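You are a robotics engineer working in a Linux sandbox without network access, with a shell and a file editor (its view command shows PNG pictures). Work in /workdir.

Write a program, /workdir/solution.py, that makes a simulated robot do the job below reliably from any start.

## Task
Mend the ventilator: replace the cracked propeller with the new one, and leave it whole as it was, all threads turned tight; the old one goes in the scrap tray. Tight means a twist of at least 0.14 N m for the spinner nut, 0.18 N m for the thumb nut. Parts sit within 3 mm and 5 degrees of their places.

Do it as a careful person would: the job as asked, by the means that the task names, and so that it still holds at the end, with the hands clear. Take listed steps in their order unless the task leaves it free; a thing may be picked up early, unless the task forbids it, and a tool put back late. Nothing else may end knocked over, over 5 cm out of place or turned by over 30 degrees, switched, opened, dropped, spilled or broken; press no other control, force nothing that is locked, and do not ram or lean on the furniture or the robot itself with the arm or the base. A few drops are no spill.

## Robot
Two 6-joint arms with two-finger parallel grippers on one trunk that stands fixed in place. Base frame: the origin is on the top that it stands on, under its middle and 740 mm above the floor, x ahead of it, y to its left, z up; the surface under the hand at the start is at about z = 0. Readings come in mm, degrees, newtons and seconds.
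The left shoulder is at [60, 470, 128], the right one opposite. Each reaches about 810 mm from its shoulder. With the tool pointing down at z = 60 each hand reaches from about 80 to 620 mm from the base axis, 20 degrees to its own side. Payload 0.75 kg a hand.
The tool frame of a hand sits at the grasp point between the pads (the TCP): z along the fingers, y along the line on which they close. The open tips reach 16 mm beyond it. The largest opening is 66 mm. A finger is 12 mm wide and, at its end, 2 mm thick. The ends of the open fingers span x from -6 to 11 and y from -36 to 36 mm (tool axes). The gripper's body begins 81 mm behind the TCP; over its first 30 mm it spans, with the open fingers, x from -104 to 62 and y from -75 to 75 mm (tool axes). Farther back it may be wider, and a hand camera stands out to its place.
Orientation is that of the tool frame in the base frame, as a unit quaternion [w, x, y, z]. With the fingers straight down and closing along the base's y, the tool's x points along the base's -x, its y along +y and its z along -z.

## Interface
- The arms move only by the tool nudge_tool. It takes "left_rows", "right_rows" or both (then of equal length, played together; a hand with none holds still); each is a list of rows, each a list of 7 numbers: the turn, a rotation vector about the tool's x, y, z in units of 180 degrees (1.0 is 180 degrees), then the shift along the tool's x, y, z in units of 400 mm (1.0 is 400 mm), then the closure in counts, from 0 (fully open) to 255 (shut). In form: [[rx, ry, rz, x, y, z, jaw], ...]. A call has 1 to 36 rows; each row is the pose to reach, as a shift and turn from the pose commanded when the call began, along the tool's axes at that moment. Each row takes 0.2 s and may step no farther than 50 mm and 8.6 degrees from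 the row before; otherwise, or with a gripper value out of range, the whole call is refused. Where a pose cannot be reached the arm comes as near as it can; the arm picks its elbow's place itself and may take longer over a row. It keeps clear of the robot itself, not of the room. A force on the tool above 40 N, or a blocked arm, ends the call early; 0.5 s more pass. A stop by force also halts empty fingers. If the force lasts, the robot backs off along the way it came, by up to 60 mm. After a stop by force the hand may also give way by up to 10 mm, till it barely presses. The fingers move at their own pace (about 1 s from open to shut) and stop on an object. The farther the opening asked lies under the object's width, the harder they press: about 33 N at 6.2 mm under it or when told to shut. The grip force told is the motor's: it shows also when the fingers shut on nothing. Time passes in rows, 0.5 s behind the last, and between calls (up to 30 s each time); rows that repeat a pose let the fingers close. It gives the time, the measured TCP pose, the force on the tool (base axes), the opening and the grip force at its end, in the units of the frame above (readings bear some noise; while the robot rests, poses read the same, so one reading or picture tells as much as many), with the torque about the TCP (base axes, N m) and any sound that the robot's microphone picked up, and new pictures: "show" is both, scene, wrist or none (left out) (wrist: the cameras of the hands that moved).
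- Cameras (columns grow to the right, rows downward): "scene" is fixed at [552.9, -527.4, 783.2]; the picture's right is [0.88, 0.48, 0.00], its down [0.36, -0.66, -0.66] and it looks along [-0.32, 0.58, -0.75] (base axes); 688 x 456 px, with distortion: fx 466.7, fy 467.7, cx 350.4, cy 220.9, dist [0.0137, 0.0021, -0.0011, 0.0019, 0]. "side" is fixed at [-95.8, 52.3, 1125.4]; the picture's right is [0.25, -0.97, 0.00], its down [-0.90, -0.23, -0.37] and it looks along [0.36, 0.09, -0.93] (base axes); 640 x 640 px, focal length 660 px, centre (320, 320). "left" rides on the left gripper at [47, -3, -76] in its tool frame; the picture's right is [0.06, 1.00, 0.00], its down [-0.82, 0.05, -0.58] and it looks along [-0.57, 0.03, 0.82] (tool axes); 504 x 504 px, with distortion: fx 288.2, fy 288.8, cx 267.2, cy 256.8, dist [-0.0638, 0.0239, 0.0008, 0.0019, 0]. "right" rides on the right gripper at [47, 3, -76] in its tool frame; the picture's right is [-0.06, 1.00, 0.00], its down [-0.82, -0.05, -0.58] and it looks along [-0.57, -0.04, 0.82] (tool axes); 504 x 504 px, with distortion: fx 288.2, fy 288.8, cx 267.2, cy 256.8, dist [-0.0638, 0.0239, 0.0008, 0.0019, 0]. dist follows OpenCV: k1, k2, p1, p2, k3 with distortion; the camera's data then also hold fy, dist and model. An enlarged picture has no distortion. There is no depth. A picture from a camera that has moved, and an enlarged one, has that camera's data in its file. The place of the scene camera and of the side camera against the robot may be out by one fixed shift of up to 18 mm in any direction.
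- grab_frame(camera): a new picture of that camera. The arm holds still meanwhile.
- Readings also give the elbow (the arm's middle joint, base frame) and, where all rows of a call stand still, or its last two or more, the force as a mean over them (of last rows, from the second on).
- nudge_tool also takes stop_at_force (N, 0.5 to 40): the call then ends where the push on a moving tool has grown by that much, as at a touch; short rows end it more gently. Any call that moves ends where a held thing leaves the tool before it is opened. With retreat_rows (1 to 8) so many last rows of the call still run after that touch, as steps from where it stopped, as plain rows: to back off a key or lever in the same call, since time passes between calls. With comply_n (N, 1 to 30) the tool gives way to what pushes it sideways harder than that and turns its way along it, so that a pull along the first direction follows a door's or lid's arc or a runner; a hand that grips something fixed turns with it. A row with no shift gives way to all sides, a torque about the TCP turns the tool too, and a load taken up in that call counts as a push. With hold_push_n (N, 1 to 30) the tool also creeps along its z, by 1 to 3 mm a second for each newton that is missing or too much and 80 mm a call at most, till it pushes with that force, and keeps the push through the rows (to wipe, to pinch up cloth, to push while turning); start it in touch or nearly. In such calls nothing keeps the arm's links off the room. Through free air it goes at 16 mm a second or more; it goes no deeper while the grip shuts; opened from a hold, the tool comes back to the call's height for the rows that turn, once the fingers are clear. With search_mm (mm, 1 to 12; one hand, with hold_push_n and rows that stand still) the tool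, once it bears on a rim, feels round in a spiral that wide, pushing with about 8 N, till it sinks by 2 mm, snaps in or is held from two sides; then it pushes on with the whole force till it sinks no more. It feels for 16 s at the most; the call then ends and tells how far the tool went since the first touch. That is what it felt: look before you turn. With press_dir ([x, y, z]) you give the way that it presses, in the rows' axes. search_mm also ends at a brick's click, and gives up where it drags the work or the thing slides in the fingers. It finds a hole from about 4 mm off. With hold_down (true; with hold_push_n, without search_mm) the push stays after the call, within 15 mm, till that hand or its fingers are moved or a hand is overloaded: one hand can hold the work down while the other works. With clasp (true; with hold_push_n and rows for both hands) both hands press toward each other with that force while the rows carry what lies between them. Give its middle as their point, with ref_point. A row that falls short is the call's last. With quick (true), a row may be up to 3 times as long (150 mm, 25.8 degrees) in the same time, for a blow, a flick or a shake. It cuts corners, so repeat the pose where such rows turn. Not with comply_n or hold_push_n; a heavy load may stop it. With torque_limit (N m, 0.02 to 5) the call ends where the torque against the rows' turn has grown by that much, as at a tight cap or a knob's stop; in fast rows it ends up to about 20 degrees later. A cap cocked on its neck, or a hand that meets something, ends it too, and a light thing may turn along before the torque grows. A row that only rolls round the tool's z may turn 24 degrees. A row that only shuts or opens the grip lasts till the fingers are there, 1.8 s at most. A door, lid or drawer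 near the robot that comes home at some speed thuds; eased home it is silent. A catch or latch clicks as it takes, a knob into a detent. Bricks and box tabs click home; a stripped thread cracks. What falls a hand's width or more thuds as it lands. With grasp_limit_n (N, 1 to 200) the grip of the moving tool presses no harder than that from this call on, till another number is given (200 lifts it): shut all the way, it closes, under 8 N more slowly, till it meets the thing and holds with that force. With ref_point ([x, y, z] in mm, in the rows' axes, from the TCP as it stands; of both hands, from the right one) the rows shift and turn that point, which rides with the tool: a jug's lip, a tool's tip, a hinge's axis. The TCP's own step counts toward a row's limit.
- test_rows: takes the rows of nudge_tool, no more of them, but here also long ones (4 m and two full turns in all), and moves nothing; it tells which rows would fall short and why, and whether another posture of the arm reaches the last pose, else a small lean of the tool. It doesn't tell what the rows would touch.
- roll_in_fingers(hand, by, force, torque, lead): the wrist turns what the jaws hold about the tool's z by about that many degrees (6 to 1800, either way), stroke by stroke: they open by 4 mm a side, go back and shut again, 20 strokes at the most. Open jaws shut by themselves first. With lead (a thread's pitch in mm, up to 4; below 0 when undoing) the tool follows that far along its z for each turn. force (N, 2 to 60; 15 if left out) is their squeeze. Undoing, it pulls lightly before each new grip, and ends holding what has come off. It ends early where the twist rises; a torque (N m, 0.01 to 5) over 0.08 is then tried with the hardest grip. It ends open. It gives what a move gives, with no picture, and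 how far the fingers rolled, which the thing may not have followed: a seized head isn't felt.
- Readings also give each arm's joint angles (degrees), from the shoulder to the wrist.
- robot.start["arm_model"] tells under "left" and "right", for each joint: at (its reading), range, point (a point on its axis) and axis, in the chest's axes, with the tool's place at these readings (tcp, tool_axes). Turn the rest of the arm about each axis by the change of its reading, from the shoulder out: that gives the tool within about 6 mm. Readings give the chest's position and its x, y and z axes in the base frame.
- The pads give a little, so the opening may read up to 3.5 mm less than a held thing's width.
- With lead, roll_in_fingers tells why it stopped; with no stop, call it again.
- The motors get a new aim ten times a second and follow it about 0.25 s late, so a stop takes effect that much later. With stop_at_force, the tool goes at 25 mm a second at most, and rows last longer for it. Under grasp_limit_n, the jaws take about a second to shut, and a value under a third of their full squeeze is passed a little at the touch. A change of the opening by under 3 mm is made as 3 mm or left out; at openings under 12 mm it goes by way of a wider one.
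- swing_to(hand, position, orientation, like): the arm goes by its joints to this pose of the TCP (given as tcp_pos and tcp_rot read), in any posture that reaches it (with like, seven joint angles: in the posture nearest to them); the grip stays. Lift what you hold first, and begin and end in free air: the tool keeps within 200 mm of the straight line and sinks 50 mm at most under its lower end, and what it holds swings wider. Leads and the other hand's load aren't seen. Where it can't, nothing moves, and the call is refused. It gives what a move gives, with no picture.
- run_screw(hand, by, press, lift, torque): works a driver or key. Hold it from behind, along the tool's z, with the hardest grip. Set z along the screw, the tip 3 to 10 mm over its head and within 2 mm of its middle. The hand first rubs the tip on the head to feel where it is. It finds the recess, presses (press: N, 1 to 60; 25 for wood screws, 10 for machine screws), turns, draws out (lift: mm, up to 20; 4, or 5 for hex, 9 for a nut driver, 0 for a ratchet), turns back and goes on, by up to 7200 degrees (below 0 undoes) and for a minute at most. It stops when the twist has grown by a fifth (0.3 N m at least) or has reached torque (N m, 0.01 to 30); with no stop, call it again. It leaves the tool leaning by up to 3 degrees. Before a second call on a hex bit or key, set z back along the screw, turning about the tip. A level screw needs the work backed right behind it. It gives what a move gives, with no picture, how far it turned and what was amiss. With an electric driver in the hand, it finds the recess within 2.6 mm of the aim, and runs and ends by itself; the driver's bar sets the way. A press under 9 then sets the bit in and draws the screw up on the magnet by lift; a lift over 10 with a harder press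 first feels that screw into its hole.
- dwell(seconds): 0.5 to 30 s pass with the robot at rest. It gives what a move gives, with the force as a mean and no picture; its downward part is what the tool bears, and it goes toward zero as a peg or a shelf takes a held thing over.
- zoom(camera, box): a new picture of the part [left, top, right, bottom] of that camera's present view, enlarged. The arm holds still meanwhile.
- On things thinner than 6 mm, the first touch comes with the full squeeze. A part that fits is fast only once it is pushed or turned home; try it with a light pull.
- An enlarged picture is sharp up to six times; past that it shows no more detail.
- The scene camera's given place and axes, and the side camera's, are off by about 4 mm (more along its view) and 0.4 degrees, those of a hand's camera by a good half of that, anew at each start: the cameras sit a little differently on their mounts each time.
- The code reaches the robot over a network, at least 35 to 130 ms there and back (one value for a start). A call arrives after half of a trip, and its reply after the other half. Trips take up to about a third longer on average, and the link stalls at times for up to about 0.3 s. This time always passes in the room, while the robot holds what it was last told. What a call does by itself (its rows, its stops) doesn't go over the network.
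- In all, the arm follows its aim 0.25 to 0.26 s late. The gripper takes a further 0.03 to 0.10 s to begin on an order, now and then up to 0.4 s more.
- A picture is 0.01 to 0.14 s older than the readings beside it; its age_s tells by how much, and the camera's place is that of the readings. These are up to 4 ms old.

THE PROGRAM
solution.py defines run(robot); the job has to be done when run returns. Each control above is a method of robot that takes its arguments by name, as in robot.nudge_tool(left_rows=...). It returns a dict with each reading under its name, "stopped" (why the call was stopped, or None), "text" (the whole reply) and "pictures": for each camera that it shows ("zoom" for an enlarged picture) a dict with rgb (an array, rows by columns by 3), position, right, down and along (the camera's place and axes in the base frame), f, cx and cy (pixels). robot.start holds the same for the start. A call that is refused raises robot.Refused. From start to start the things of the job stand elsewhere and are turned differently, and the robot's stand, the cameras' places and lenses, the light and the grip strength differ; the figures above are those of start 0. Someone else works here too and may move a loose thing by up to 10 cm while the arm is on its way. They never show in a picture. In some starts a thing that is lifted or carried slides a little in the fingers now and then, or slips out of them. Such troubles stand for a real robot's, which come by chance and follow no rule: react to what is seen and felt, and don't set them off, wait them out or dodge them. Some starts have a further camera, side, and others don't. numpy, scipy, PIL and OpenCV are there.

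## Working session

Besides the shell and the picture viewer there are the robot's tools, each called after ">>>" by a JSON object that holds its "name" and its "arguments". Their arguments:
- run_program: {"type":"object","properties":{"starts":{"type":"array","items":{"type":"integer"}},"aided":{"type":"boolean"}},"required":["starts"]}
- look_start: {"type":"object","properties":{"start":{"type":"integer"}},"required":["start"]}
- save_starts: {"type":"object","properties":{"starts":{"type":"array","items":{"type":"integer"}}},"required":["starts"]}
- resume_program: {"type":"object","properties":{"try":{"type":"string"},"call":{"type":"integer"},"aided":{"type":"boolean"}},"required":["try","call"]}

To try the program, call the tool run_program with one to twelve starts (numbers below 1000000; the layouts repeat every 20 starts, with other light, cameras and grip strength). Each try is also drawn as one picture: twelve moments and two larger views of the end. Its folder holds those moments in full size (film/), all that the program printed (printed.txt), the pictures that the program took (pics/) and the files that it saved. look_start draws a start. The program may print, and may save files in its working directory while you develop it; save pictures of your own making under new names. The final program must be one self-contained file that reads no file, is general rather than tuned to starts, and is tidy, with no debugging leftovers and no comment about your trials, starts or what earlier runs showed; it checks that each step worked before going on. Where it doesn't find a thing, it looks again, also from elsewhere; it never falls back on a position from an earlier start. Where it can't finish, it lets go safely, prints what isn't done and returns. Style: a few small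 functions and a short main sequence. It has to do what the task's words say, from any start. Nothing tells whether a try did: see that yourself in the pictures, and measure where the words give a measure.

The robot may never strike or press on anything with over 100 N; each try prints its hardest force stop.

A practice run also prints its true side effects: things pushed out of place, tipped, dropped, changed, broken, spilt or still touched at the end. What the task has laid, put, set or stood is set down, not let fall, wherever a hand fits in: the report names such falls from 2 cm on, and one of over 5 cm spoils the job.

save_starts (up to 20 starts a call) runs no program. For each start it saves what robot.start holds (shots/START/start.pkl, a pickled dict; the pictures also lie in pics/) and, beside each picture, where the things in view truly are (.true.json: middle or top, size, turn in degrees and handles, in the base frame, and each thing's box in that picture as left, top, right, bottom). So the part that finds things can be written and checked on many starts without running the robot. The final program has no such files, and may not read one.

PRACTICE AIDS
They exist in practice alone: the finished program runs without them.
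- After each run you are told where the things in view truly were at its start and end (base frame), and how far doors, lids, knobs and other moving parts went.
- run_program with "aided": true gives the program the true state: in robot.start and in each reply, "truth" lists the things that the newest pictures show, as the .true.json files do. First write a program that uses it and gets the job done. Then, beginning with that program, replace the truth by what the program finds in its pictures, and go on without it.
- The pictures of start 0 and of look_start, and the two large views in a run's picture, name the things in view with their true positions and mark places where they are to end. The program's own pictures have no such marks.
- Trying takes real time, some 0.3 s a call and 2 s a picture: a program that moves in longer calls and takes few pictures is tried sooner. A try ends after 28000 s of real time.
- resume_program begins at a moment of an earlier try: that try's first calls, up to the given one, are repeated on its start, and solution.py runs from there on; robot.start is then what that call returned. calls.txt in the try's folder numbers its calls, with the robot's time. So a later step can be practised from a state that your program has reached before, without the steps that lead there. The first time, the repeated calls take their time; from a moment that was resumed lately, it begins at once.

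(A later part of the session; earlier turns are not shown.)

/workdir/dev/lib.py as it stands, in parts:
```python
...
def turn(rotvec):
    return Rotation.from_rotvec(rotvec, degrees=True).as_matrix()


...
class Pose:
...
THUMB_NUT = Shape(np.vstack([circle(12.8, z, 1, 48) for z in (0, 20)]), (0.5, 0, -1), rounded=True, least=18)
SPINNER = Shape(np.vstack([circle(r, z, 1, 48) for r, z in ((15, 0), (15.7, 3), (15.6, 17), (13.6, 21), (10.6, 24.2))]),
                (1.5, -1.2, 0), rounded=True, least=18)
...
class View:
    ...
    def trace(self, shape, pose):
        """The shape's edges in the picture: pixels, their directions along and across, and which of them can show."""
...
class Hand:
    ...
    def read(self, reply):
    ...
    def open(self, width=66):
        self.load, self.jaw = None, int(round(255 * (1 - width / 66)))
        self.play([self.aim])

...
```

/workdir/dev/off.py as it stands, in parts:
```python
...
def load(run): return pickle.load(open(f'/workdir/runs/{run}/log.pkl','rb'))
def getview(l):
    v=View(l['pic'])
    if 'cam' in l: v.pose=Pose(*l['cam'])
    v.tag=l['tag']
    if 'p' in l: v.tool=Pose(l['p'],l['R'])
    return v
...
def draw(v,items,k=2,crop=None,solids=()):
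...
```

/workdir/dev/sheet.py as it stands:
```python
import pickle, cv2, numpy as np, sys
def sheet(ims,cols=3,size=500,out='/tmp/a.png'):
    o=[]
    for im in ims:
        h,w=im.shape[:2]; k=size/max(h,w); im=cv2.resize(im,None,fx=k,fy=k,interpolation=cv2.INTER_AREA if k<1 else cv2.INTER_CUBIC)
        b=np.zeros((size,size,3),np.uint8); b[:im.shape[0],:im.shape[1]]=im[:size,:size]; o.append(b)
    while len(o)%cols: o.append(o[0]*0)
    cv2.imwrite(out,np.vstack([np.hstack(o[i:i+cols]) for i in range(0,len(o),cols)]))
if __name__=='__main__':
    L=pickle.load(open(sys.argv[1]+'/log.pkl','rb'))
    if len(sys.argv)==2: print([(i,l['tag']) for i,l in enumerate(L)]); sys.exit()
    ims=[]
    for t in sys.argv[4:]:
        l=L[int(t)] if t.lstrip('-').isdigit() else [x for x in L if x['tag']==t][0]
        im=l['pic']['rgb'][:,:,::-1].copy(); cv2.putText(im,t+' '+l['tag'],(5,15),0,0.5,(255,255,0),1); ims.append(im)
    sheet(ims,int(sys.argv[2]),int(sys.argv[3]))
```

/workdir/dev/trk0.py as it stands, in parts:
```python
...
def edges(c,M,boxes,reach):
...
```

```bash
cd /workdir && cat runs/018_start0/printed.txt | cut -c1-200 | head -190
```

```text
CHECKPOINT remove_spinner call 79
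  l move t=142.8 c81 to [ 49.33 199.89 160.  ] miss [-2.05  2.38 -0.51] rot [-0.2  -0.19 -0.12] F [ 1.  -0.9 -0.7] w 66.0 
  l move t=145.5 c82 to [183.65 103.04 170.  ] miss [-0.2   0.83  4.55] rot [-0.12  0.42 -0.26] F [ 0.2  2.6 -0.6] w 66.0 
   fit #0 HOUSING [320.36 105.87  -2.05] rot [0.14 0.02 0.88] moved [-0.27  0.77 -2.05] hits 211 0.99
  l error [ 0.06 -0.06 -0.14 -2.41  0.9   0.07] thing [320.64 105.1   -0.  ]
  l move t=147.5 c84 to [208.65 103.42 160.  ] miss [-0.14  0.23 -0.  ] rot [-0.25  0.18 -0.09] F [-0.7  0.2 -0.2] w 66.0 
  l move t=149.1 c85 to [208.65 103.42 141.  ] miss [ 1.36 -2.65 -0.21] rot [-0.12  0.21 -0.14] F [-0.4 -1.3  0.3] w 66.0 
   fit #1 HOUSING [320.92 105.12   0.14] rot [-0.09  0.03  0.87] moved [0.28 0.02 0.14] hits 195 0.97
  l error [ 0.16  0.01 -0.19 -2.47  0.95  0.17] thing [320.64 105.1   -0.  ]
  l move t=151.6 c88 to [209.65 100.55 160.  ] miss [ 0.47 -1.8  -4.99] rot [0.3  0.22 0.02] F [ 1.8 -7.4  2. ] w 66.0 
  l move t=153.8 c89 to [290.64 104.65 150.5 ] miss [2.13 0.24 1.22] rot [-0.16 -0.1  -0.03] F [ 0.3 -1.6  0.8] w 66.0 
   fit #2 HOUSING [320.45 104.56   0.51] rot [-0.01 -0.18  0.79] moved [-0.19 -0.54  0.51] hits 141 0.99
  l error [-0.02  0.08 -0.22 -2.32  1.01  0.03] thing [320.64 105.1   -0.  ]
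  l move t=155.5 c91 to [315.64 105.02 160.  ] miss [ 0.07 -0.74  1.16] rot [-0.18  0.19  0.12] F [ 0.  -0.8  1.5] w 66.0 
  l move t=157.3 c92 to [315.64 105.02 120.5 ] miss [ 0.64 -1.02  0.55] rot [-0.1   0.23 -0.12] F [ 0.1 -1.  -0.2] w 66.0 
   fit #3 HOUSING [321.14 105.14   0.08] rot [0.   0.03 0.92] moved [0.5  0.05 0.08] hits 102 0.98
  l error [ 0.05  0.01 -0.1  -2.35  0.94  0.05] thing [320.64 105.1    0.  ]
  l move t=160.8 c95 to [320.64 105.1   90.5 ] miss [-1.34  1.06 -0.09] rot [ 0.09 -0.03 -0.05] F [-3.6  5.5 -0.7] w 45.0 
  l trim c97 miss [ 0.02  0.02 -0.56]
  l close spinner nut w 30.8 g 32.7 held [ 0.09 -0.05 19.94]
  l trim c100 miss [-0.57  0.32 -0.77]
  l close spinner nut w 30.7 g 33.4 held [ 0.3   0.29 19.64]
  l roll -330 t=172.3 q6 164.1 a-q 0.90 Mz -0.09 p [320.96 105.85  90.18] F [0.9 0.2 6.1] w 30.7 
  l trim c104 miss [-0.77  0.52 -2.39]
  l close spinner nut w 30.6 g 33.2 held [ 0.65  0.39 18.12]
  l roll -330 t=181.4 q6 164.1 a-q 0.90 Mz -0.03 p [320.75 106.25  90.04] F [0.5 0.5 3.1] w 30.3 
  l move t=187.6 c109 to [320.64 105.1   92.79] miss [-1.65  1.53 -2.61] rot [0.41 0.16 0.12] F [-1.8  3.8 -1.5] w 40.3 
  l trim c110 miss [-0.59 -0.68 -2.77]
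  l close spinner nut w 28.7 g 32.8 held [-0.28  0.31 17.35]
  l roll -329 t=193.3 q6 164.2 a-q 0.80 Mz -0.02 p [321.17 105.32  90.37] F [ 1.7 -0.7  3.8] w 28.6 
  l move t=199.4 c115 to [320.64 105.1   93.94] miss [-1.05  1.04 -2.97] rot [ 0.32  0.22 -0.23] F [ 1.4 -1.6 -0.6] w 39.6 
  l trim c116 miss [-0.09 -0.77 -3.41]
  l close spinner nut w 30.6 g 33.3 held [-0.21  0.49 17.32]
  l roll -329 t=205.2 q6 164.1 a-q 0.90 Mz -0.02 p [321.66 104.09  91.34] F [ 3.6 -3.1 -5.3] w 29.1 
  l move t=211.3 c121 to [320.64 105.1   95.08] miss [-0.95  0.55 -2.24] rot [ 0.27  0.2  -0.14] F [ 0.8 -2.  -1. ] w 40.0 
  l trim c121 miss [-0.95  0.55 -2.24]
  l close spinner nut w 30.8 g 32.5 held [ 1.12  0.35 18.27]
  l roll -330 t=215.9 q6 164.2 a-q 0.80 Mz -0.06 p [320.55 106.19  93.77] F [ 2.1 -3.3  3.5] w 30.8 
  l trim c126 miss [-0.86  0.45 -2.91]
  l close spinner nut w 30.2 g 32.9 held [ 1.21  0.22 17.61]
  l roll -329 t=226.4 q6 164.6 a-q 0.40 Mz -0.05 p [320.76 106.28  94.25] F [1.2 0.1 1.6] w 29.6 
  l move t=232.5 c131 to [320.64 105.1   97.38] miss [-0.42 -0.4   1.27] rot [-0.03  0.01 -0.14] F [ 2.5 -4.6  2.3] w 39.6 
  l trim c131 miss [-0.42 -0.4   1.27]
  l close spinner nut w 30.2 g 33.0 held [-0.49  0.2  21.49]
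  l roll -329 t=237.0 q6 164.4 a-q 0.60 Mz 0.01 p [320.96 105.22  98.34] F [ 0.8  0.2 -0.1] w 29.5 
  l move t=238.4 c134 to [320.96 105.22 104.34] miss [-0.44  0.58 -3.42] rot [0.24 0.18 0.19] F [ 2.7 -1.9 -5. ] w 29.4 PRESS
  l trim c138 miss [-0.87 -0.08  2.18]
  l close spinner nut w 30.8 g 32.9 held [ 0.41 -0.3  22.67]
  l roll -329 t=249.4 q6 164.3 a-q 0.70 Mz 0.01 p [321.14 105.75 100.18] F [ 1.8 -0.7  0.7] w 30.8 
  l move t=250.8 c141 to [321.14 105.75 106.18] miss [-0.68  0.31 -3.22] rot [0.2  0.37 0.48] F [ 1.1 -1.1 -4. ] w 30.8 PRESS
  l move t=257.7 c145 to [320.64 105.1   98.  ] miss [-0.68  1.73  0.88] rot [0.21 0.02 0.05] F [-2.9  3.8 -1.5] w 40.8 
  l trim c146 miss [ 0.05 -0.05  0.68]
  l close spinner nut w 30.2 g 32.7 held [-0.32 -0.24 21.16]
  l roll -329 t=263.5 q6 164.4 a-q 0.60 Mz 0.02 p [321.01 105.04  98.86] F [ 1.6 -2.1  0.4] w 29.6 
  l move t=264.9 c149 to [321.01 105.04 104.86] miss [-0.28  0.1  -4.01] rot [ 0.13  0.21 -0.06] F [ 1.8 -1.3 -5.5] w 29.6 PRESS
  l move t=271.7 c153 to [320.64 105.1   98.  ] miss [-0.15  1.   -1.43] rot [ 0.1  -0.08  0.11] F [-0.9  2.4 -1. ] w 39.6 
  l trim c153 miss [-0.15  1.   -1.43]
  l close spinner nut w 29.8 g 32.7 held [ 0.44  0.11 19.27]
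  l roll -329 t=276.3 q6 164.3 a-q 0.70 Mz 0.02 p [321.12 105.81  98.52] F [ 0.   1.4 -0.3] w 29.8 
  l move t=277.6 c156 to [321.12 105.81 104.52] miss [-0.8  -0.42 -1.5 ] rot [0.13 0.45 0.18] F [ 0.3 -1.3 -3.2] w 29.8 PRESS
  l move t=280.2 c157 to [321.12 105.81 145.  ] miss [-1.28 -0.38 -5.37] rot [0.38 0.69 0.11] F [-0.4  0.4 -2.9] w 29.6 
  l roll 109 t=281.8 q6 55.6 a-q -0.37 Mz -0.02 p [319.63 105.25 140.01] F [ 3.2 -5.2 -0.9] w 29.6 
  l move t=284.8 c159 to [328.58 284.82 135.26] miss [-1.11 -0.87  2.32] rot [-0.53 -0.16  0.04] F [-1.9  1.4 -1.8] w 29.6 
  l move t=286.9 c160 to [328.58 284.82  44.26] miss [ 0.21 -1.16  1.41] rot [-0.34 -0.15 -0.19] F [-0.1  0.3 -0.2] w 29.6 
   fit #4 SPINNER [325.93 283.62  30.25] rot [   0.04   -0.48 -141.52] moved [-2.27 -0.34  3.85] hits 38 0.90 truth [328.0, 279.0] foot 27.0 tilt 1 yaw -150.0
  l move t=289.6 c162 to [330.83 285.19  11.41] miss [ 0.85 -2.18  6.72] rot [-0.65 -0.47 -0.02] F [-2.1  0.4 20.1] w 29.2 PRESS
  l move t=293.3 c165 to [331.18 283.16  53.48] miss [-1.45  0.65 -2.11] rot [-0.12  0.23  0.12] F [-0.9 -0.4 -1.8] w 45.2 
  l move t=295.9 c166 to [329.73 283.81 160.  ] miss [0.91 0.31 0.07] rot [-0.15  0.12  0.13] F [ 1.  -1.3  0.1] w 45.2 
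  l move t=298.5 c167 to [217.2  333.57 200.  ] miss [-1.9   0.82  2.67] rot [-0.17 -0.47  0.44] F [ 0.2 -0.2  0.1] w 45.2 
CHECKPOINT scrap_propeller call 167
  r move t=301.9 c168 to [ 363.39 -155.56  230.  ] miss [-2.09  0.94 -2.88] rot [-0.19  0.76  0.01] F [-1.1 -1.  -0.1] w 66.0 
   find #5 TRAY [ 415.84 -140.74    1.55] rot [ 0.13 -0.18 -0.71] moved [31.61 -6.76  1.55] hits 103 0.91 truth [420.0, -150.0] foot 0.0 tilt 0 yaw -90.0
  r error [ 0.   -0.24 -0.27  3.55 -0.29 -0.03] thing [ 414.95 -141.25    0.  ]
  r move t=306.8 c171 to [307.66  76.48 160.  ] miss [ 0.23  3.01 -1.87] rot [-0.15 -0.32  0.06] F [ 0.2 -0.5 -1.2] w 66.0 
  r move t=308.4 c172 to [307.66  76.48 137.  ] miss [-0.84  1.51 -1.8 ] rot [ 0.06 -0.08 -0.  ] F [ 0.7  4.2 -0.5] w 66.0 
   fit #6 HOUSING [310.1  107.31  -2.66] rot [ 0.04  0.63 -0.7 ] moved [-10.54   2.22  -2.66] hits 93 0.88
  r error [-1.18  0.03 -1.15  4.42  0.11 -3.21] thing [320.64 105.1   -0.  ]
  r move t=310.1 c174 to [316.64  75.75 160.  ] miss [ 0.81  0.24 -1.44] rot [-0.29  0.2   0.04] F [-1.2 -0.6 -1.1] w 66.0 
  r move t=311.6 c175 to [317.99  99.25 160.  ] miss [ 0.73 -1.52  1.87] rot [-0.31 -0.07 -0.02] F [ -4.8 -11.3  -4. ] w 66.0 
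  r move t=313.6 c176 to [317.99  99.25 107.  ] miss [ 1.23 -0.05 -0.53] rot [ 0.06  0.07 -0.09] F [-3.9 -8.6 -2. ] w 66.0 
   fit #7 HOUSING [321.03 103.99  -0.61] rot [ 0.07 -0.2   0.77] moved [ 0.39 -1.11 -0.61] hits 63 0.91
  r error [-1.19  0.41 -2.    4.64  0.73 -3.35] thing [320.64 105.1   -0.  ]
  r move t=316.9 c179 to [320.05 103.8   77.  ] miss [ 0.68 -0.63  0.22] rot [ 0.01  0.15 -0.28] F [-2.9 -7.2 -0.3] w 53.0 
  r trim c181 miss [ 0.4  -0.16  0.29]
  r close cracked propeller w 36.7 g 33.1 held [16.27  1.13 35.54]
  r move t=324.4 c183 to [320.94 103.17 155.05] miss [  0.24   0.37 -14.91] rot [-1.47  0.47  0.3 ] F [3.3 8.8 0.7] w 36.7 
  r move t=326.0 c184 to [311.52 105.44 155.05] miss [-0.83 -0.49  0.36] rot [-0.03  0.19  0.02] F [-1.1 -1.6 -0.8] w 36.7 
  r move t=329.6 c185 to [ 414.5  -143.15  155.05] miss [-1.27 -0.99 -3.7 ] rot [0.4  0.31 0.04] F [ 2.7  2.2 -2. ] w 36.5 
  r move t=331.8 c186 to [ 414.5  -143.15   68.05] miss [-1.84  1.32  6.99] rot [ 0.76 -0.31  0.05] F [-2.  -0.8  0.8] w 36.5 
   fit #8 OLD_PROPELLER NONE truth [420.0, -149.0] foot 34.0 tilt 2 yaw -110.0
  r move t=334.8 c188 to [ 414.5  -143.15   39.05] miss [1.44 2.17 4.34] rot [ 0.55 -0.46 -0.12] F [0.6 0.3 6.2] w 36.5 PRESS
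  r move t=338.9 c191 to [ 415.8  -141.09   78.18] miss [ 0.21 -0.48 -3.96] rot [-0.02  0.41  0.05] F [ 2.4  2.7 -0.3] w 52.5 
CHECKPOINT fit_propeller call 191
  r move t=342.0 c193 to [ 416.19 -141.5   160.  ] miss [-0.17 -1.44 -3.18] rot [-0.39  0.11 -0.2 ] F [-2.1 -1.9 -4.1] w 65.5 
  r move t=345.4 c194 to [ 170.86 -127.87  200.  ] miss [ 1.31 -0.82  3.11] rot [ 0.34 -1.   -0.61] F [0.3 1.  0. ] w 65.5 
   find #9 NEW_PROPELLER [179.09 -99.28  -1.3 ] rot [-0.16  0.14 70.28] moved [-1.02  0.06 -1.3 ] hits 232 0.99 truth [184.0, -102.0] foot 0.0 tilt 0 yaw 41.0
  r error [ 0.   -0.35 -0.36  3.6  -0.28 -0.03] thing [179.07 -98.34  -0.  ]
  r move t=348.6 c196 to [178.64 -99.7  109.  ] miss [0.92 1.59 4.57] rot [ 0.28 -0.57  0.28] F [0.  3.  0.9] w 65.5 
   find #10 NEW_PROPELLER [178.65 -98.13  -0.29] rot [ 0.59  0.46 70.17] moved [-0.42  0.21 -0.29] hits 119 0.93 truth [184.0, -102.0] foot 0.0 tilt 0 yaw 41.0
  r error [ 0.   -0.38 -0.38  2.97 -0.24 -0.36] thing [181.17 -98.91   0.  ]
  r move t=350.8 c198 to [ 180.73 -100.26   69.  ] miss [ 1.71  0.01 -0.44] rot [-0.15 -0.12 -0.44] F [-0.3 -3.  -2.8] w 65.5 
   find #11 NEW_PROPELLER [181.64 -99.21  -0.03] rot [-0.04  0.06 70.76] moved [ 0.47 -0.3  -0.03] hits 124 0.91 truth [184.0, -102.0] foot 0.0 tilt 0 yaw 41.0
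  r error [ 0.   -0.36 -0.39  2.97 -0.32 -0.36] thing [181.75 -98.88   0.  ]
  r move t=354.4 c201 to [ 181.31 -100.23   39.  ] miss [ 0.84 -0.3   2.  ] rot [ 0.25 -0.17  0.08] F [-0.3  0.1  0. ] w 52.5 
  r move t=355.9 c202 to [ 181.31 -100.23   39.  ] miss [1.01 0.14 0.33] rot [-0.07 -0.12 -0.04] F [ 0.5 -0.5 -1.1] w 52.5 
  r trim c204 miss [0.52 0.08 0.38]
  r close new propeller w 35.9 g 33.3 held [17.03  0.66 35.75]
  r move t=361.4 c206 to [181.75 -99.89  69.59] miss [ 0.63 -0.61  0.6 ] rot [ 0.2   0.02 -0.2 ] F [-0.2  0.4 -0.1] w 35.9 
   fit #12 NEW_PROPELLER [182.89 -99.61  30.47] rot [ 0.18 -0.15 70.47] moved [ 0.52 -0.26 -0.14] hits 68 0.66 truth [185.0, -103.0] foot 30.0 tilt 0 yaw 41.0
  r move t=363.7 c208 to [189.54 -96.54 157.73] miss [-1.29 -1.23  0.37] rot [-0.07 -0.02  0.31] F [-0.6 -1.8 -2.6] w 35.9 
  r move t=367.1 c209 to [320.06 104.41 157.73] miss [-1.31  0.85 -5.54] rot [-0.36  0.32  0.4 ] F [-4.6 -9.5 -3.7] w 35.9 
  r move t=368.9 c210 to [320.06 104.41 137.73] miss [ 0.7   0.43 -6.61] rot [-0.3   0.13 -0.18] F [ 4.1 10.5  1.2] w 35.9 
   fit #13 NEW_PROPELLER [321.37 105.29  91.23] rot [-0.12  0.44 63.72] moved [ 0.12 -0.03 -0.16] hits 63 0.63 truth [320.0, 101.0] foot 89.0 tilt 1 yaw 33.0
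  r move t=370.6 c212 to [319.83 104.43 127.88] miss [ 0.76  0.28 -2.8 ] rot [-0.39 -0.03  0.17] F [-0.8  1.4 -1. ] w 35.9 
  r move t=372.1 c213 to [319.83 104.43 127.88] miss [ 0.3   0.71 -3.24] rot [-0.24  0.12  0.16] F [-0.2  0.7 -2.3] w 35.9 
  r move t=373.7 c214 to [319.83 104.43 127.88] miss [ 0.41  0.8  -3.05] rot [-0.16  0.08  0.16] F [ 1.7  1.7 -1.8] w 35.9 
  r trim c220 miss [-0.59  0.46  1.53]
  r move t=382.8 c221 to [319.83 104.43 113.88] miss [0.92 1.27 3.09] rot [ 0.3  -0.18  0.24] F [4.1 9.7 1.7] w 35.8 PRESS
  r move t=385.7 c222 to [319.83 104.43  73.88] miss [2.46 0.96 4.53] rot [ 0.56 -0.28 -0.45] F [ 0.3 -0.2 11.5] w 35.5 PRESS
  r move t=389.6 c225 to [322.51 106.09 114.88] miss [1.26 1.75 0.02] rot [ 0.19 -0.08  0.04] F [ 1.5  3.3 -0.5] w 52.5 
  r move t=391.4 c226 to [323.78 107.84 160.  ] miss [-0.4  -0.48 -2.  ] rot [-0.41  0.16 -0.23] F [-4.1 -7.1 -4.6] w 52.5 
  r move t=396.4 c227 to [ 173.05 -304.75  250.  ] miss [-1.86 -1.92  4.73] rot [ 1.93 -1.18  0.12] F [-1.  -2.1 -0.7] w 52.5 
CHECKPOINT fit_spinner call 227
  l move t=399.7 c229 to [298.91 282.87 200.  ] miss [0.48 2.65 2.31] rot [-0.33 -0.33 -0.41] F [-3.   2.7 -2.6] w 66.0 
   find #14 SPINNER [328.79 281.84   0.  ] rot [  -0.      0.   -141.35] moved [-0.13 -1.03  0.  ] hits 50 1.00 truth [331.0, 278.0] foot 0.0 tilt 0 yaw -152.0
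  l move t=402.4 c231 to [328.79 281.84  90.5 ] miss [-2.26  1.4  -2.  ] rot [0.23 0.35 0.01] F [-3.6  2.1 -2.6] w 66.0 
   find #15 SPINNER [329.21 282.96   0.  ] rot [  -0.      0.   -141.35] moved [0.43 1.12 0.  ] hits 36 0.71 truth [331.0, 278.0] foot 0.0 tilt 0 yaw -152.0
  l move t=404.4 c233 to [329.21 282.96  50.5 ] miss [ 0.19 -1.77 -0.31] rot [ 0.07  0.3  -0.26] F [-1.4 -1.5  0.3] w 66.0 
   find #16 SPINNER [329.46 282.91   0.  ] rot [   0.      0.   -141.35] moved [ 0.25 -0.05  0.  ] hits 32 0.59 truth [331.0, 278.0] foot 0.0 tilt 0 yaw -152.0
  l move t=407.7 c236 to [329.46 282.91  20.5 ] miss [ 1.51 -1.7  -2.1 ] rot [-0.02  0.01 -0.11] F [-0.8  1.1 -0.7] w 45.0 
  l move t=409.2 c237 to [329.46 282.91  20.5 ] miss [-0.19  0.64 -3.27] rot [ 0.25  0.42 -0.03] F [-2.4  1.4 -2.1] w 45.0 
  l move t=410.8 c238 to [329.46 282.91  20.5 ] miss [-0.25  0.75 -2.29] rot [ 0.37  0.58 -0.02] F [-1.5  1.7 -1.9] w 45.0 
  l trim c240 miss [ 0.09 -0.25 -1.33]
  l close spinner nut w 29.2 g 33.7 held [ 0.03  0.42 19.34]
  l move t=416.3 c242 to [329.7  282.46  49.34] miss [ 0.35 -0.07  0.06] rot [-0.12 -0.27  0.11] F [ 0.7  0.3 -0.7] w 29.2 
   fit #17 SPINNER [328.9  282.35  34.11] rot [   0.29   -0.27 -141.24] moved [-1.01 -0.45  4.05] hits 39 0.85 truth [331.0, 277.0] foot 30.0 tilt 0 yaw -152.0
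  l move t=418.6 c244 to [330.05 282.39 133.29] miss [ 2.3  -0.24  2.5 ] rot [-0.18 -0.2   0.34] F [ 1.5 -0.7  0.1] w 29.1 
  l move t=421.6 c245 to [321.86 105.11 133.29] miss [-1.54 -0.74  0.74] rot [ 0.21 -0.36  0.09] F [-1.3  0.4 -0.6] w 29.1 
  l move t=423.1 c246 to [321.86 105.11 113.29] miss [ 0.03  0.38 -1.18] rot [ 0.16 -0.16 -0.13] F [-1.3  2.9 -2.5] w 29.1 
   fit #18 SPINNER [320.69 105.43  97.  ] rot [   0.27    0.13 -141.37] moved [-0.02 -0.1   0.18] hits 35 0.78 truth [322.0, 101.0] foot 93.0 tilt 1 yaw -153.0
  l move t=425.0 c248 to [321.88 105.2  103.1 ] miss [-0.41  0.18 -0.61] rot [0.23 0.04 0.22] F [-2.4  2.8 -1.4] w 29.1 
  l trim c249 miss [-0.21 -0.1  -0.52]
  l move t=428.0 c250 to [321.88 105.2   89.1 ] miss [ 0.72 -1.38 10.83] rot [-0.88 -0.76  0.13] F [-0.3  0.2 21.8] w 29.0 PRESS
  l move t=429.8 c251 to [321.88 105.2  109.1 ] miss [ 0.07 -0.79 -1.15] rot [-0.22 -0.17  0.16] F [ 0.2 -1.  -0.6] w 29.0 
   fit #19 SPINNER [320.47 104.37  93.59] rot [   0.11   -0.34 -141.08] moved [-0.28  0.13  0.74] hits 21 0.95 truth [322.0, 99.0] foot 89.0 tilt 2 yaw -153.0
  l move t=431.4 c253 to [322.16 105.08 102.36] miss [-0.07  0.07 -0.07] rot [ 0.23 -0.07  0.09] F [-0.4  0.   0. ] w 29.0 
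  l trim c253 miss [-0.05  0.13 -0.07]
  l move t=433.2 c254 to [322.16 105.08  88.36] miss [ 1.43 -1.77 11.55] rot [-0.84 -0.52  0.12] F [ 0.9 -0.1 22. ] w 29.0 PRESS
  l move t=435.0 c255 to [322.16 105.08 108.36] miss [ 1.58 -0.35  0.42] rot [ 0.07 -0.1  -0.02] F [-1.8  2.1 -1.3] w 29.0 
   fit #20 SPINNER [322.28 104.76  94.32] rot [   0.15    0.04 -141.26] moved [ 0.03 -0.   -0.1 ] hits 25 0.93 truth [324.0, 99.0] foot 90.0 tilt 2 yaw -153.0
  l move t=436.7 c257 to [323.93 105.08 102.46] miss [ 0.58 -1.49 -1.29] rot [ 0.05  0.13 -0.08] F [ 2.1 -4.3  0.4] w 29.0 
  l trim c262 miss [ 0.33 -0.15 -1.36]
  l move t=444.3 c263 to [323.93 105.08  88.46] miss [ 0.34 -0.04 11.46] rot [-0.93 -0.68 -0.04] F [ 2.3 -0.7 21.8] w 29.0 PRESS
  l move t=446.1 c264 to [322.13 105.08 108.46] miss [ 1.    1.13 -0.38] rot [ 0.01 -0.02  0.1 ] F [-0.2  1.2 -0.8] w 29.0 
   fit #21 SPINNER [321.67 106.19  93.61] rot [   0.03    0.   -141.14] moved [ 0.03 -0.04 -0.01] hits 34 0.77 truth [323.0, 101.0] foot 89.0 tilt 2 yaw -153.0
  l move t=447.8 c266 to [323.   106.68 102.47] miss [-1.5   1.61  0.11] rot [ 0.2   0.22 -0.15] F [-3.8  3.9 -2.8] w 29.0 
  l trim c269 miss [-0.2  -0.33  0.52]
  l move t=453.0 c270 to [323.   106.68  88.47] miss [ 1.05 -1.74 11.22] rot [-1.02 -0.64 -0.1 ] F [ 0.9 -0.3 21.2] w 29.0 PRESS
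  l move t=454.8 c271 to [322.1  105.12 108.47] miss [ 1.3  -1.44  3.11] rot [-0.29 -0.46  0.11] F [ 2.5 -3.8  2.3] w 29.0 
   fit #22 SPINNER [322.04 103.6   97.09] rot [   0.44   -0.56 -141.13] moved [-0.01  0.02 -0.01] hits 32 0.84 truth [324.0, 99.0] foot 92.0 tilt 2 yaw -154.0
  l move t=456.8 c273 to [321.21 106.66 102.47] miss [ 0.03  0.29 -0.34] rot [-0.1  -0.09 -0.02] F [-0.1  0.1 -1.3] w 29.0 
  l trim c273 miss [ 0.05  0.26 -0.34]
  l move t=458.6 c274 to [321.21 106.66  88.47] miss [ 1.06 -1.63 11.04] rot [-0.94 -0.69 -0.04] F [-0.6 -0.3 21.1] w 28.9 PRESS
  l move t=460.4 c275 to [322.11 105.1  108.47] miss [-0.37  0.19 -0.62] rot [-0.07  0.03  0.15] F [-1.3  0.6 -1.1] w 28.9 
   fit #23 SPINNER [320.18 105.28  93.52] rot [  -0.06   -0.07 -141.09] moved [-0.08  0.01  0.14] hits 21 1.00 truth [322.0, 100.0] foot 89.0 tilt 3 yaw -154.0
  l move t=462.1 c277 to [320.39 105.09 102.33] miss [-0.34  0.38 -0.23] rot [ 0.   -0.24 -0.09] F [0.4 0.4 0.3] w 28.9 
  l trim c278 miss [-0.26  0.16 -0.13]
  l move t=465.0 c279 to [320.39 105.09  88.33] miss [-0.11 -0.14  7.41] rot [-0.28 -0.1   0.01] F [-0.2  1.4 19.5] w 28.9 PRESS
  l move t=466.8 c280 to [322.19 105.09 108.33] miss [-0.03 -1.21 -1.75] rot [0.09 0.02 0.02] F [-2.9  3.7 -2.5] w 28.9 
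   fit #24 SPINNER [320.83 103.84  92.03] rot [   0.01    0.12 -141.22] moved [ 0.23 -0.07 -0.21] hits 20 0.95 truth [322.0, 99.0] foot 88.0 tilt 0 yaw -155.0
  l move t=468.6 c282 to [321.06 103.6  102.55] miss [ 0.12  0.24 -0.38] rot [-0.09 -0.06 -0.05] F [ 0.2 -0.6  0.3] w 28.9 
  l trim c282 miss [ 0.13  0.22 -0.38]
  l move t=470.3 c283 to [321.06 103.6   88.55] miss [ 1.45 -1.2  11.15] rot [-0.91 -0.67 -0.02] F [-0.1 -0.6 21.8] w 28.9 PRESS
  l move t=472.2 c284 to [321.96 105.16 108.55] miss [ 0.79  0.44 -1.86] rot [ 0.13 -0.04  0.05] F [ 1.1 -0.4 -0.4] w 28.9 
   fit #25 SPINNER [321.42 105.58  92.23] rot [   0.11    0.14 -141.18] moved [-0.03  0.01  0.09] hits 21 0.91 truth [322.0, 101.0] foot 88.0 tilt 1 yaw -155.0
  l move t=473.9 c286 to [322.89 103.59 102.46] miss [-0.24  0.39  1.02] rot [ 0.08  0.03 -0.01] F [-0.4 -0.2 -1.6] w 28.9 
  l trim c287 miss [-0.19  0.3   1.2 ]
  l move t=477.0 c288 to [322.89 103.59  88.46] miss [ 1.39 -1.27 11.34] rot [-0.92 -0.57 -0.08] F [-0.6  0.8 21.8] w 28.9 PRESS
  l move t=478.8 c289 to [321.99 105.15 108.46] miss [ 1.36 -1.21 -0.28] rot [ 0.03  0.02 -0.14] F [-0.2  0.4 -1. ] w 28.9 
   fit #26 SPINNER [321.98 103.89  93.78] rot [  -0.01    0.04 -141.38] moved [-0.02 -0.01  0.06] hits 21 1.00 truth [323.0, 99.0] foot 90.0 tilt 1 yaw -155.0
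  l move t=480.5 c291 to [325.41 105.16 102.4 ] miss [-0.59 -0.86  0.85] rot [-0.13  0.01 -0.29] F [-0.4 -1.   0.4] w 28.9 
  l trim c297 miss [-0.49  0.81  1.27]
  l move t=489.5 c298 to [325.41 105.16  88.4 ] miss [ 1.53 -1.63 11.32] rot [-0.83 -0.77  0.02] F [-0.5  1.  23. ] w 28.9 PRESS
  l move t=491.2 c299 to [322.01 105.16 108.4 ] miss [ 1.02  0.44 -2.71] rot [0.23 0.12 0.13] F [ 3.2 -2.8 -0.2] w 28.9 
   fit #27 SPINNER [321.77 105.63  90.79] rot [  -0.05    0.34 -141.1 ] moved [ 0.14  0.04 -0.51] hits 18 1.00 truth [323.0, 101.0] foot 87.0 tilt 1 yaw -155.0
  l move t=493.0 c301 to [323.56 108.07 102.9 ] miss [ 0.89 -0.07 -1.46] rot [-0.05  0.05 -0.05] F [ 0.1  1.2 -1.9] w 28.9 
  l trim c303 miss [ 0.18 -0.23 -1.33]
  l move t=497.1 c304 to [323.56 108.07  88.9 ] miss [ 1.28 -1.61 10.8 ] rot [-0.85 -0.51 -0.2 ] F [ 0.8  0.9 20.8] w 28.9 PRESS
  l move t=498.9 c305 to [321.86 105.13 108.9 ] miss [1.11 1.3  0.28] rot [ 0.07 -0.18 -0.02] F [-2.4  4.4 -3.5] w 28.9 
   fit #28 SPINNER [321.61 106.41  94.85] rot [   0.25    0.01 -141.26] moved [-0.19 -0.    0.57] hits 28 0.88 truth [323.0, 102.0] foot 91.0 tilt 1 yaw -155.0
```

View /workdir/runs/018_start0/film.png

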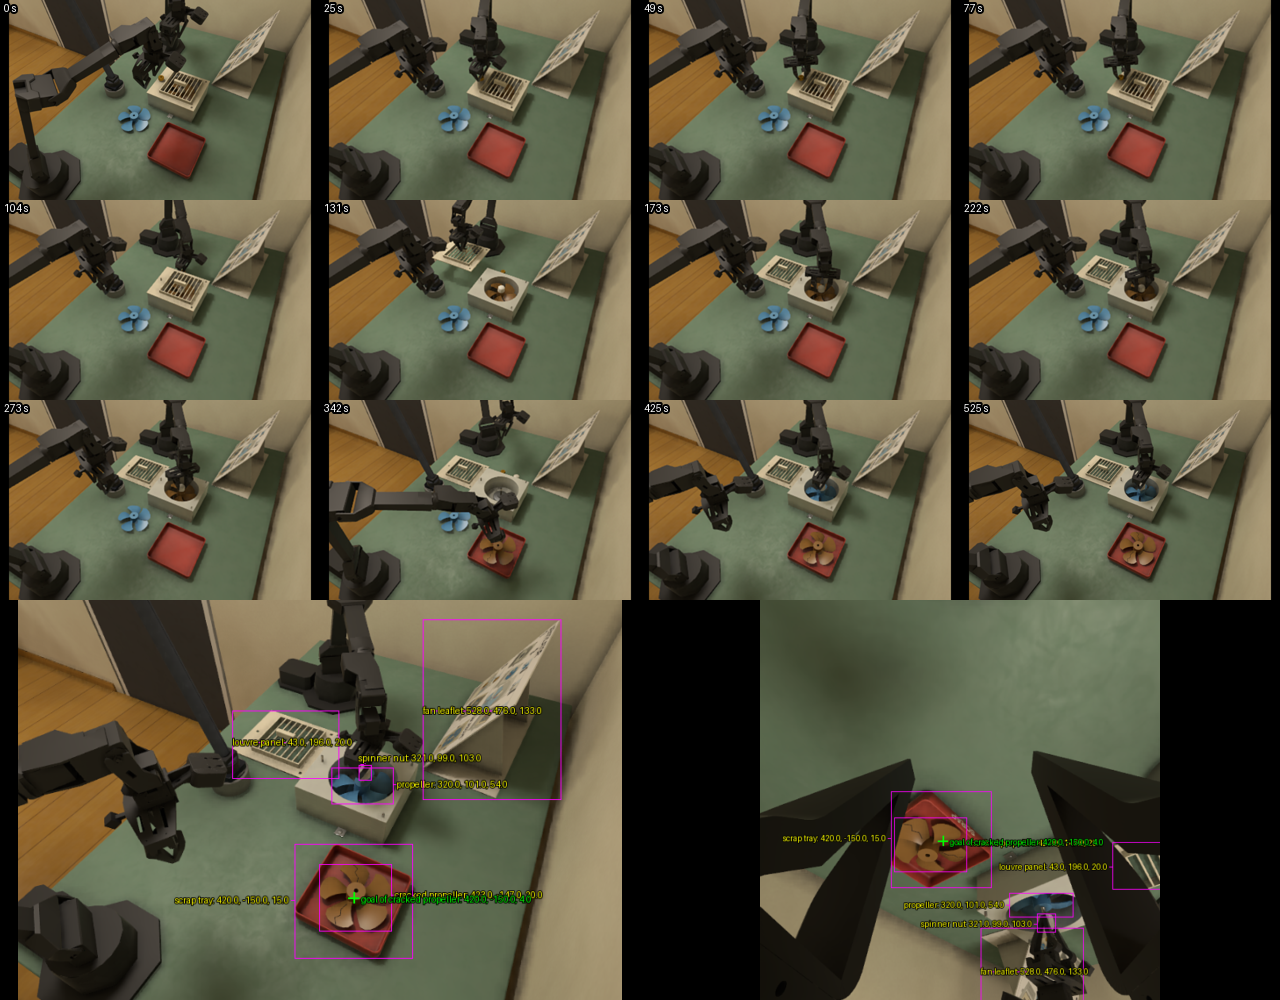

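```bash
cd /workdir && cat > /tmp/v.py <<'E'
exec(open('/workdir/dev/off.py').read())
L=load('018_start0')
ims=[]
for i in (4,14,15,16,17,18):
    l=L[i]; v=getview(l); n,st,r=l['fits'][-1]; P=Pose(*r)
    uv,al,ac,sh=v.trace(SPINNER,P)
    ims.append(draw(v,[(SPINNER.edges[sh],P)],k=4,crop=(P((0,0,12)),85)))
sheet(ims,3,600)
E
python3 /tmp/v.py
```

```text
(no output)
```

View /tmp/a.png

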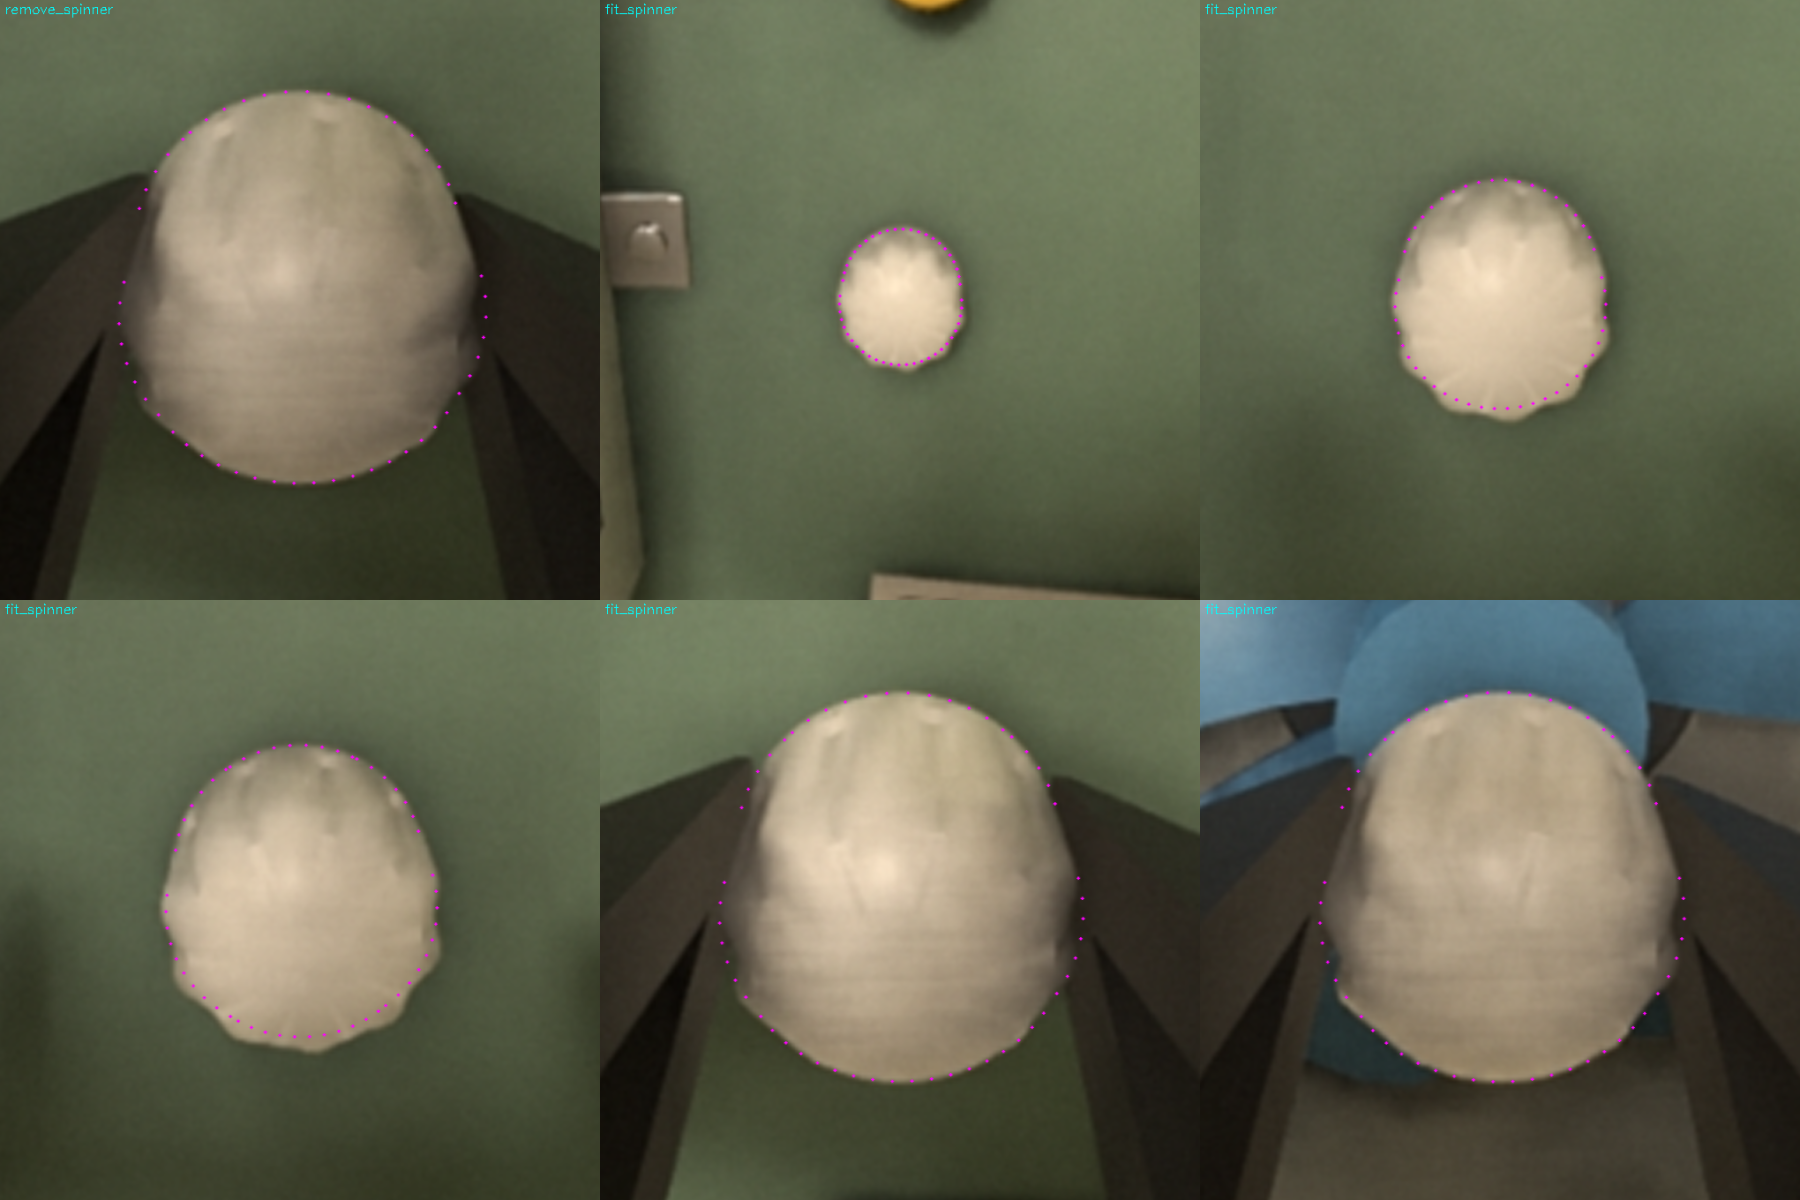

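```bash
cd /workdir && cat > /tmp/v.py <<'E'
exec(open('/workdir/dev/off.py').read())
L=load('017_start0')
ims=[]
for i in (5,6,7):
    l=L[i]; v=getview(l)
    if 'held' in l: P=v.tool@Pose(*l['held'][1:])
    else: P=Pose((320.64,105.1,0),turn((0,0,.86)))@Pose((-107,0,90))
    uv,al,ac,sh=v.trace(THUMB_NUT,P)
    ims.append(draw(v,[(THUMB_NUT.edges[sh],P)],k=4,crop=(P((0,0,12)),75)))
L=load('018_start0')
for i in (14,15,16):
    l=L[i]; v=getview(l)
    P=Pose((249.2,285.2,0))
    uv,al,ac,sh=v.trace(THUMB_NUT,P)
    ims.append(draw(v,[(THUMB_NUT.edges[sh],P)],k=4,crop=(P((0,0,12)),75)))
sheet(ims,3,600)
E
python3 /tmp/v.py; python3 -c "
import json;d=json.load(open('/workdir/shots/0/pics/000_scene.true.json'));print(d)" | cut -c1-2500
```

```text
{'time_s': 0.0, 'things': [{'name': 'propeller', 'centre': [184.0, -102.0, 16.0], 'size': [145.0, 144.0, 32.0], 'yaw': 41.0, 'tilt': 0, 'foot_top_z': [0.0, 32.0], 'box': [248, 241, 322, 300]}, {'name': 'louvre panel', 'centre': [307.0, 100.0, 105.0], 'size': [204.0, 229.0, 40.0], 'yaw': -90.0, 'tilt': 0, 'foot_top_z': [85.0, 125.0], 'box': [313, 152, 458, 255]}, {'name': 'spinner nut', 'centre': [320.0, 100.0, 83.0], 'size': [32.0, 32.0, 25.0], 'yaw': -90.0, 'tilt': 0, 'foot_top_z': [70.0, 95.0], 'box': [384, 195, 400, 212]}, {'name': 'thumb nut', 'centre': [213.0, 100.0, 100.0], 'size': [27.0, 26.0, 20.0], 'yaw': -90.0, 'tilt': 0, 'foot_top_z': [90.0, 110.0], 'box': [340, 171, 353, 185]}, {'name': 'cracked propeller', 'centre': [321.0, 100.0, 54.0], 'size': [145.0, 144.0, 32.0], 'yaw': -90.0, 'tilt': 0, 'foot_top_z': [38.0, 70.0], 'box': [357, 190, 424, 230]}, {'name': 'scrap tray', 'top': [420.0, -150.0, 4.0], 'size': [170.0, 170.0], 'yaw': -90.0}, {'name': 'scrap tray', 'centre': [420.0, -150.0, 15.0], 'size': [180.0, 180.0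, 30.0], 'yaw': -90.0, 'tilt': 0, 'foot_top_z': [0.0, 30.0], 'box': [315, 278, 449, 408]}]}
```

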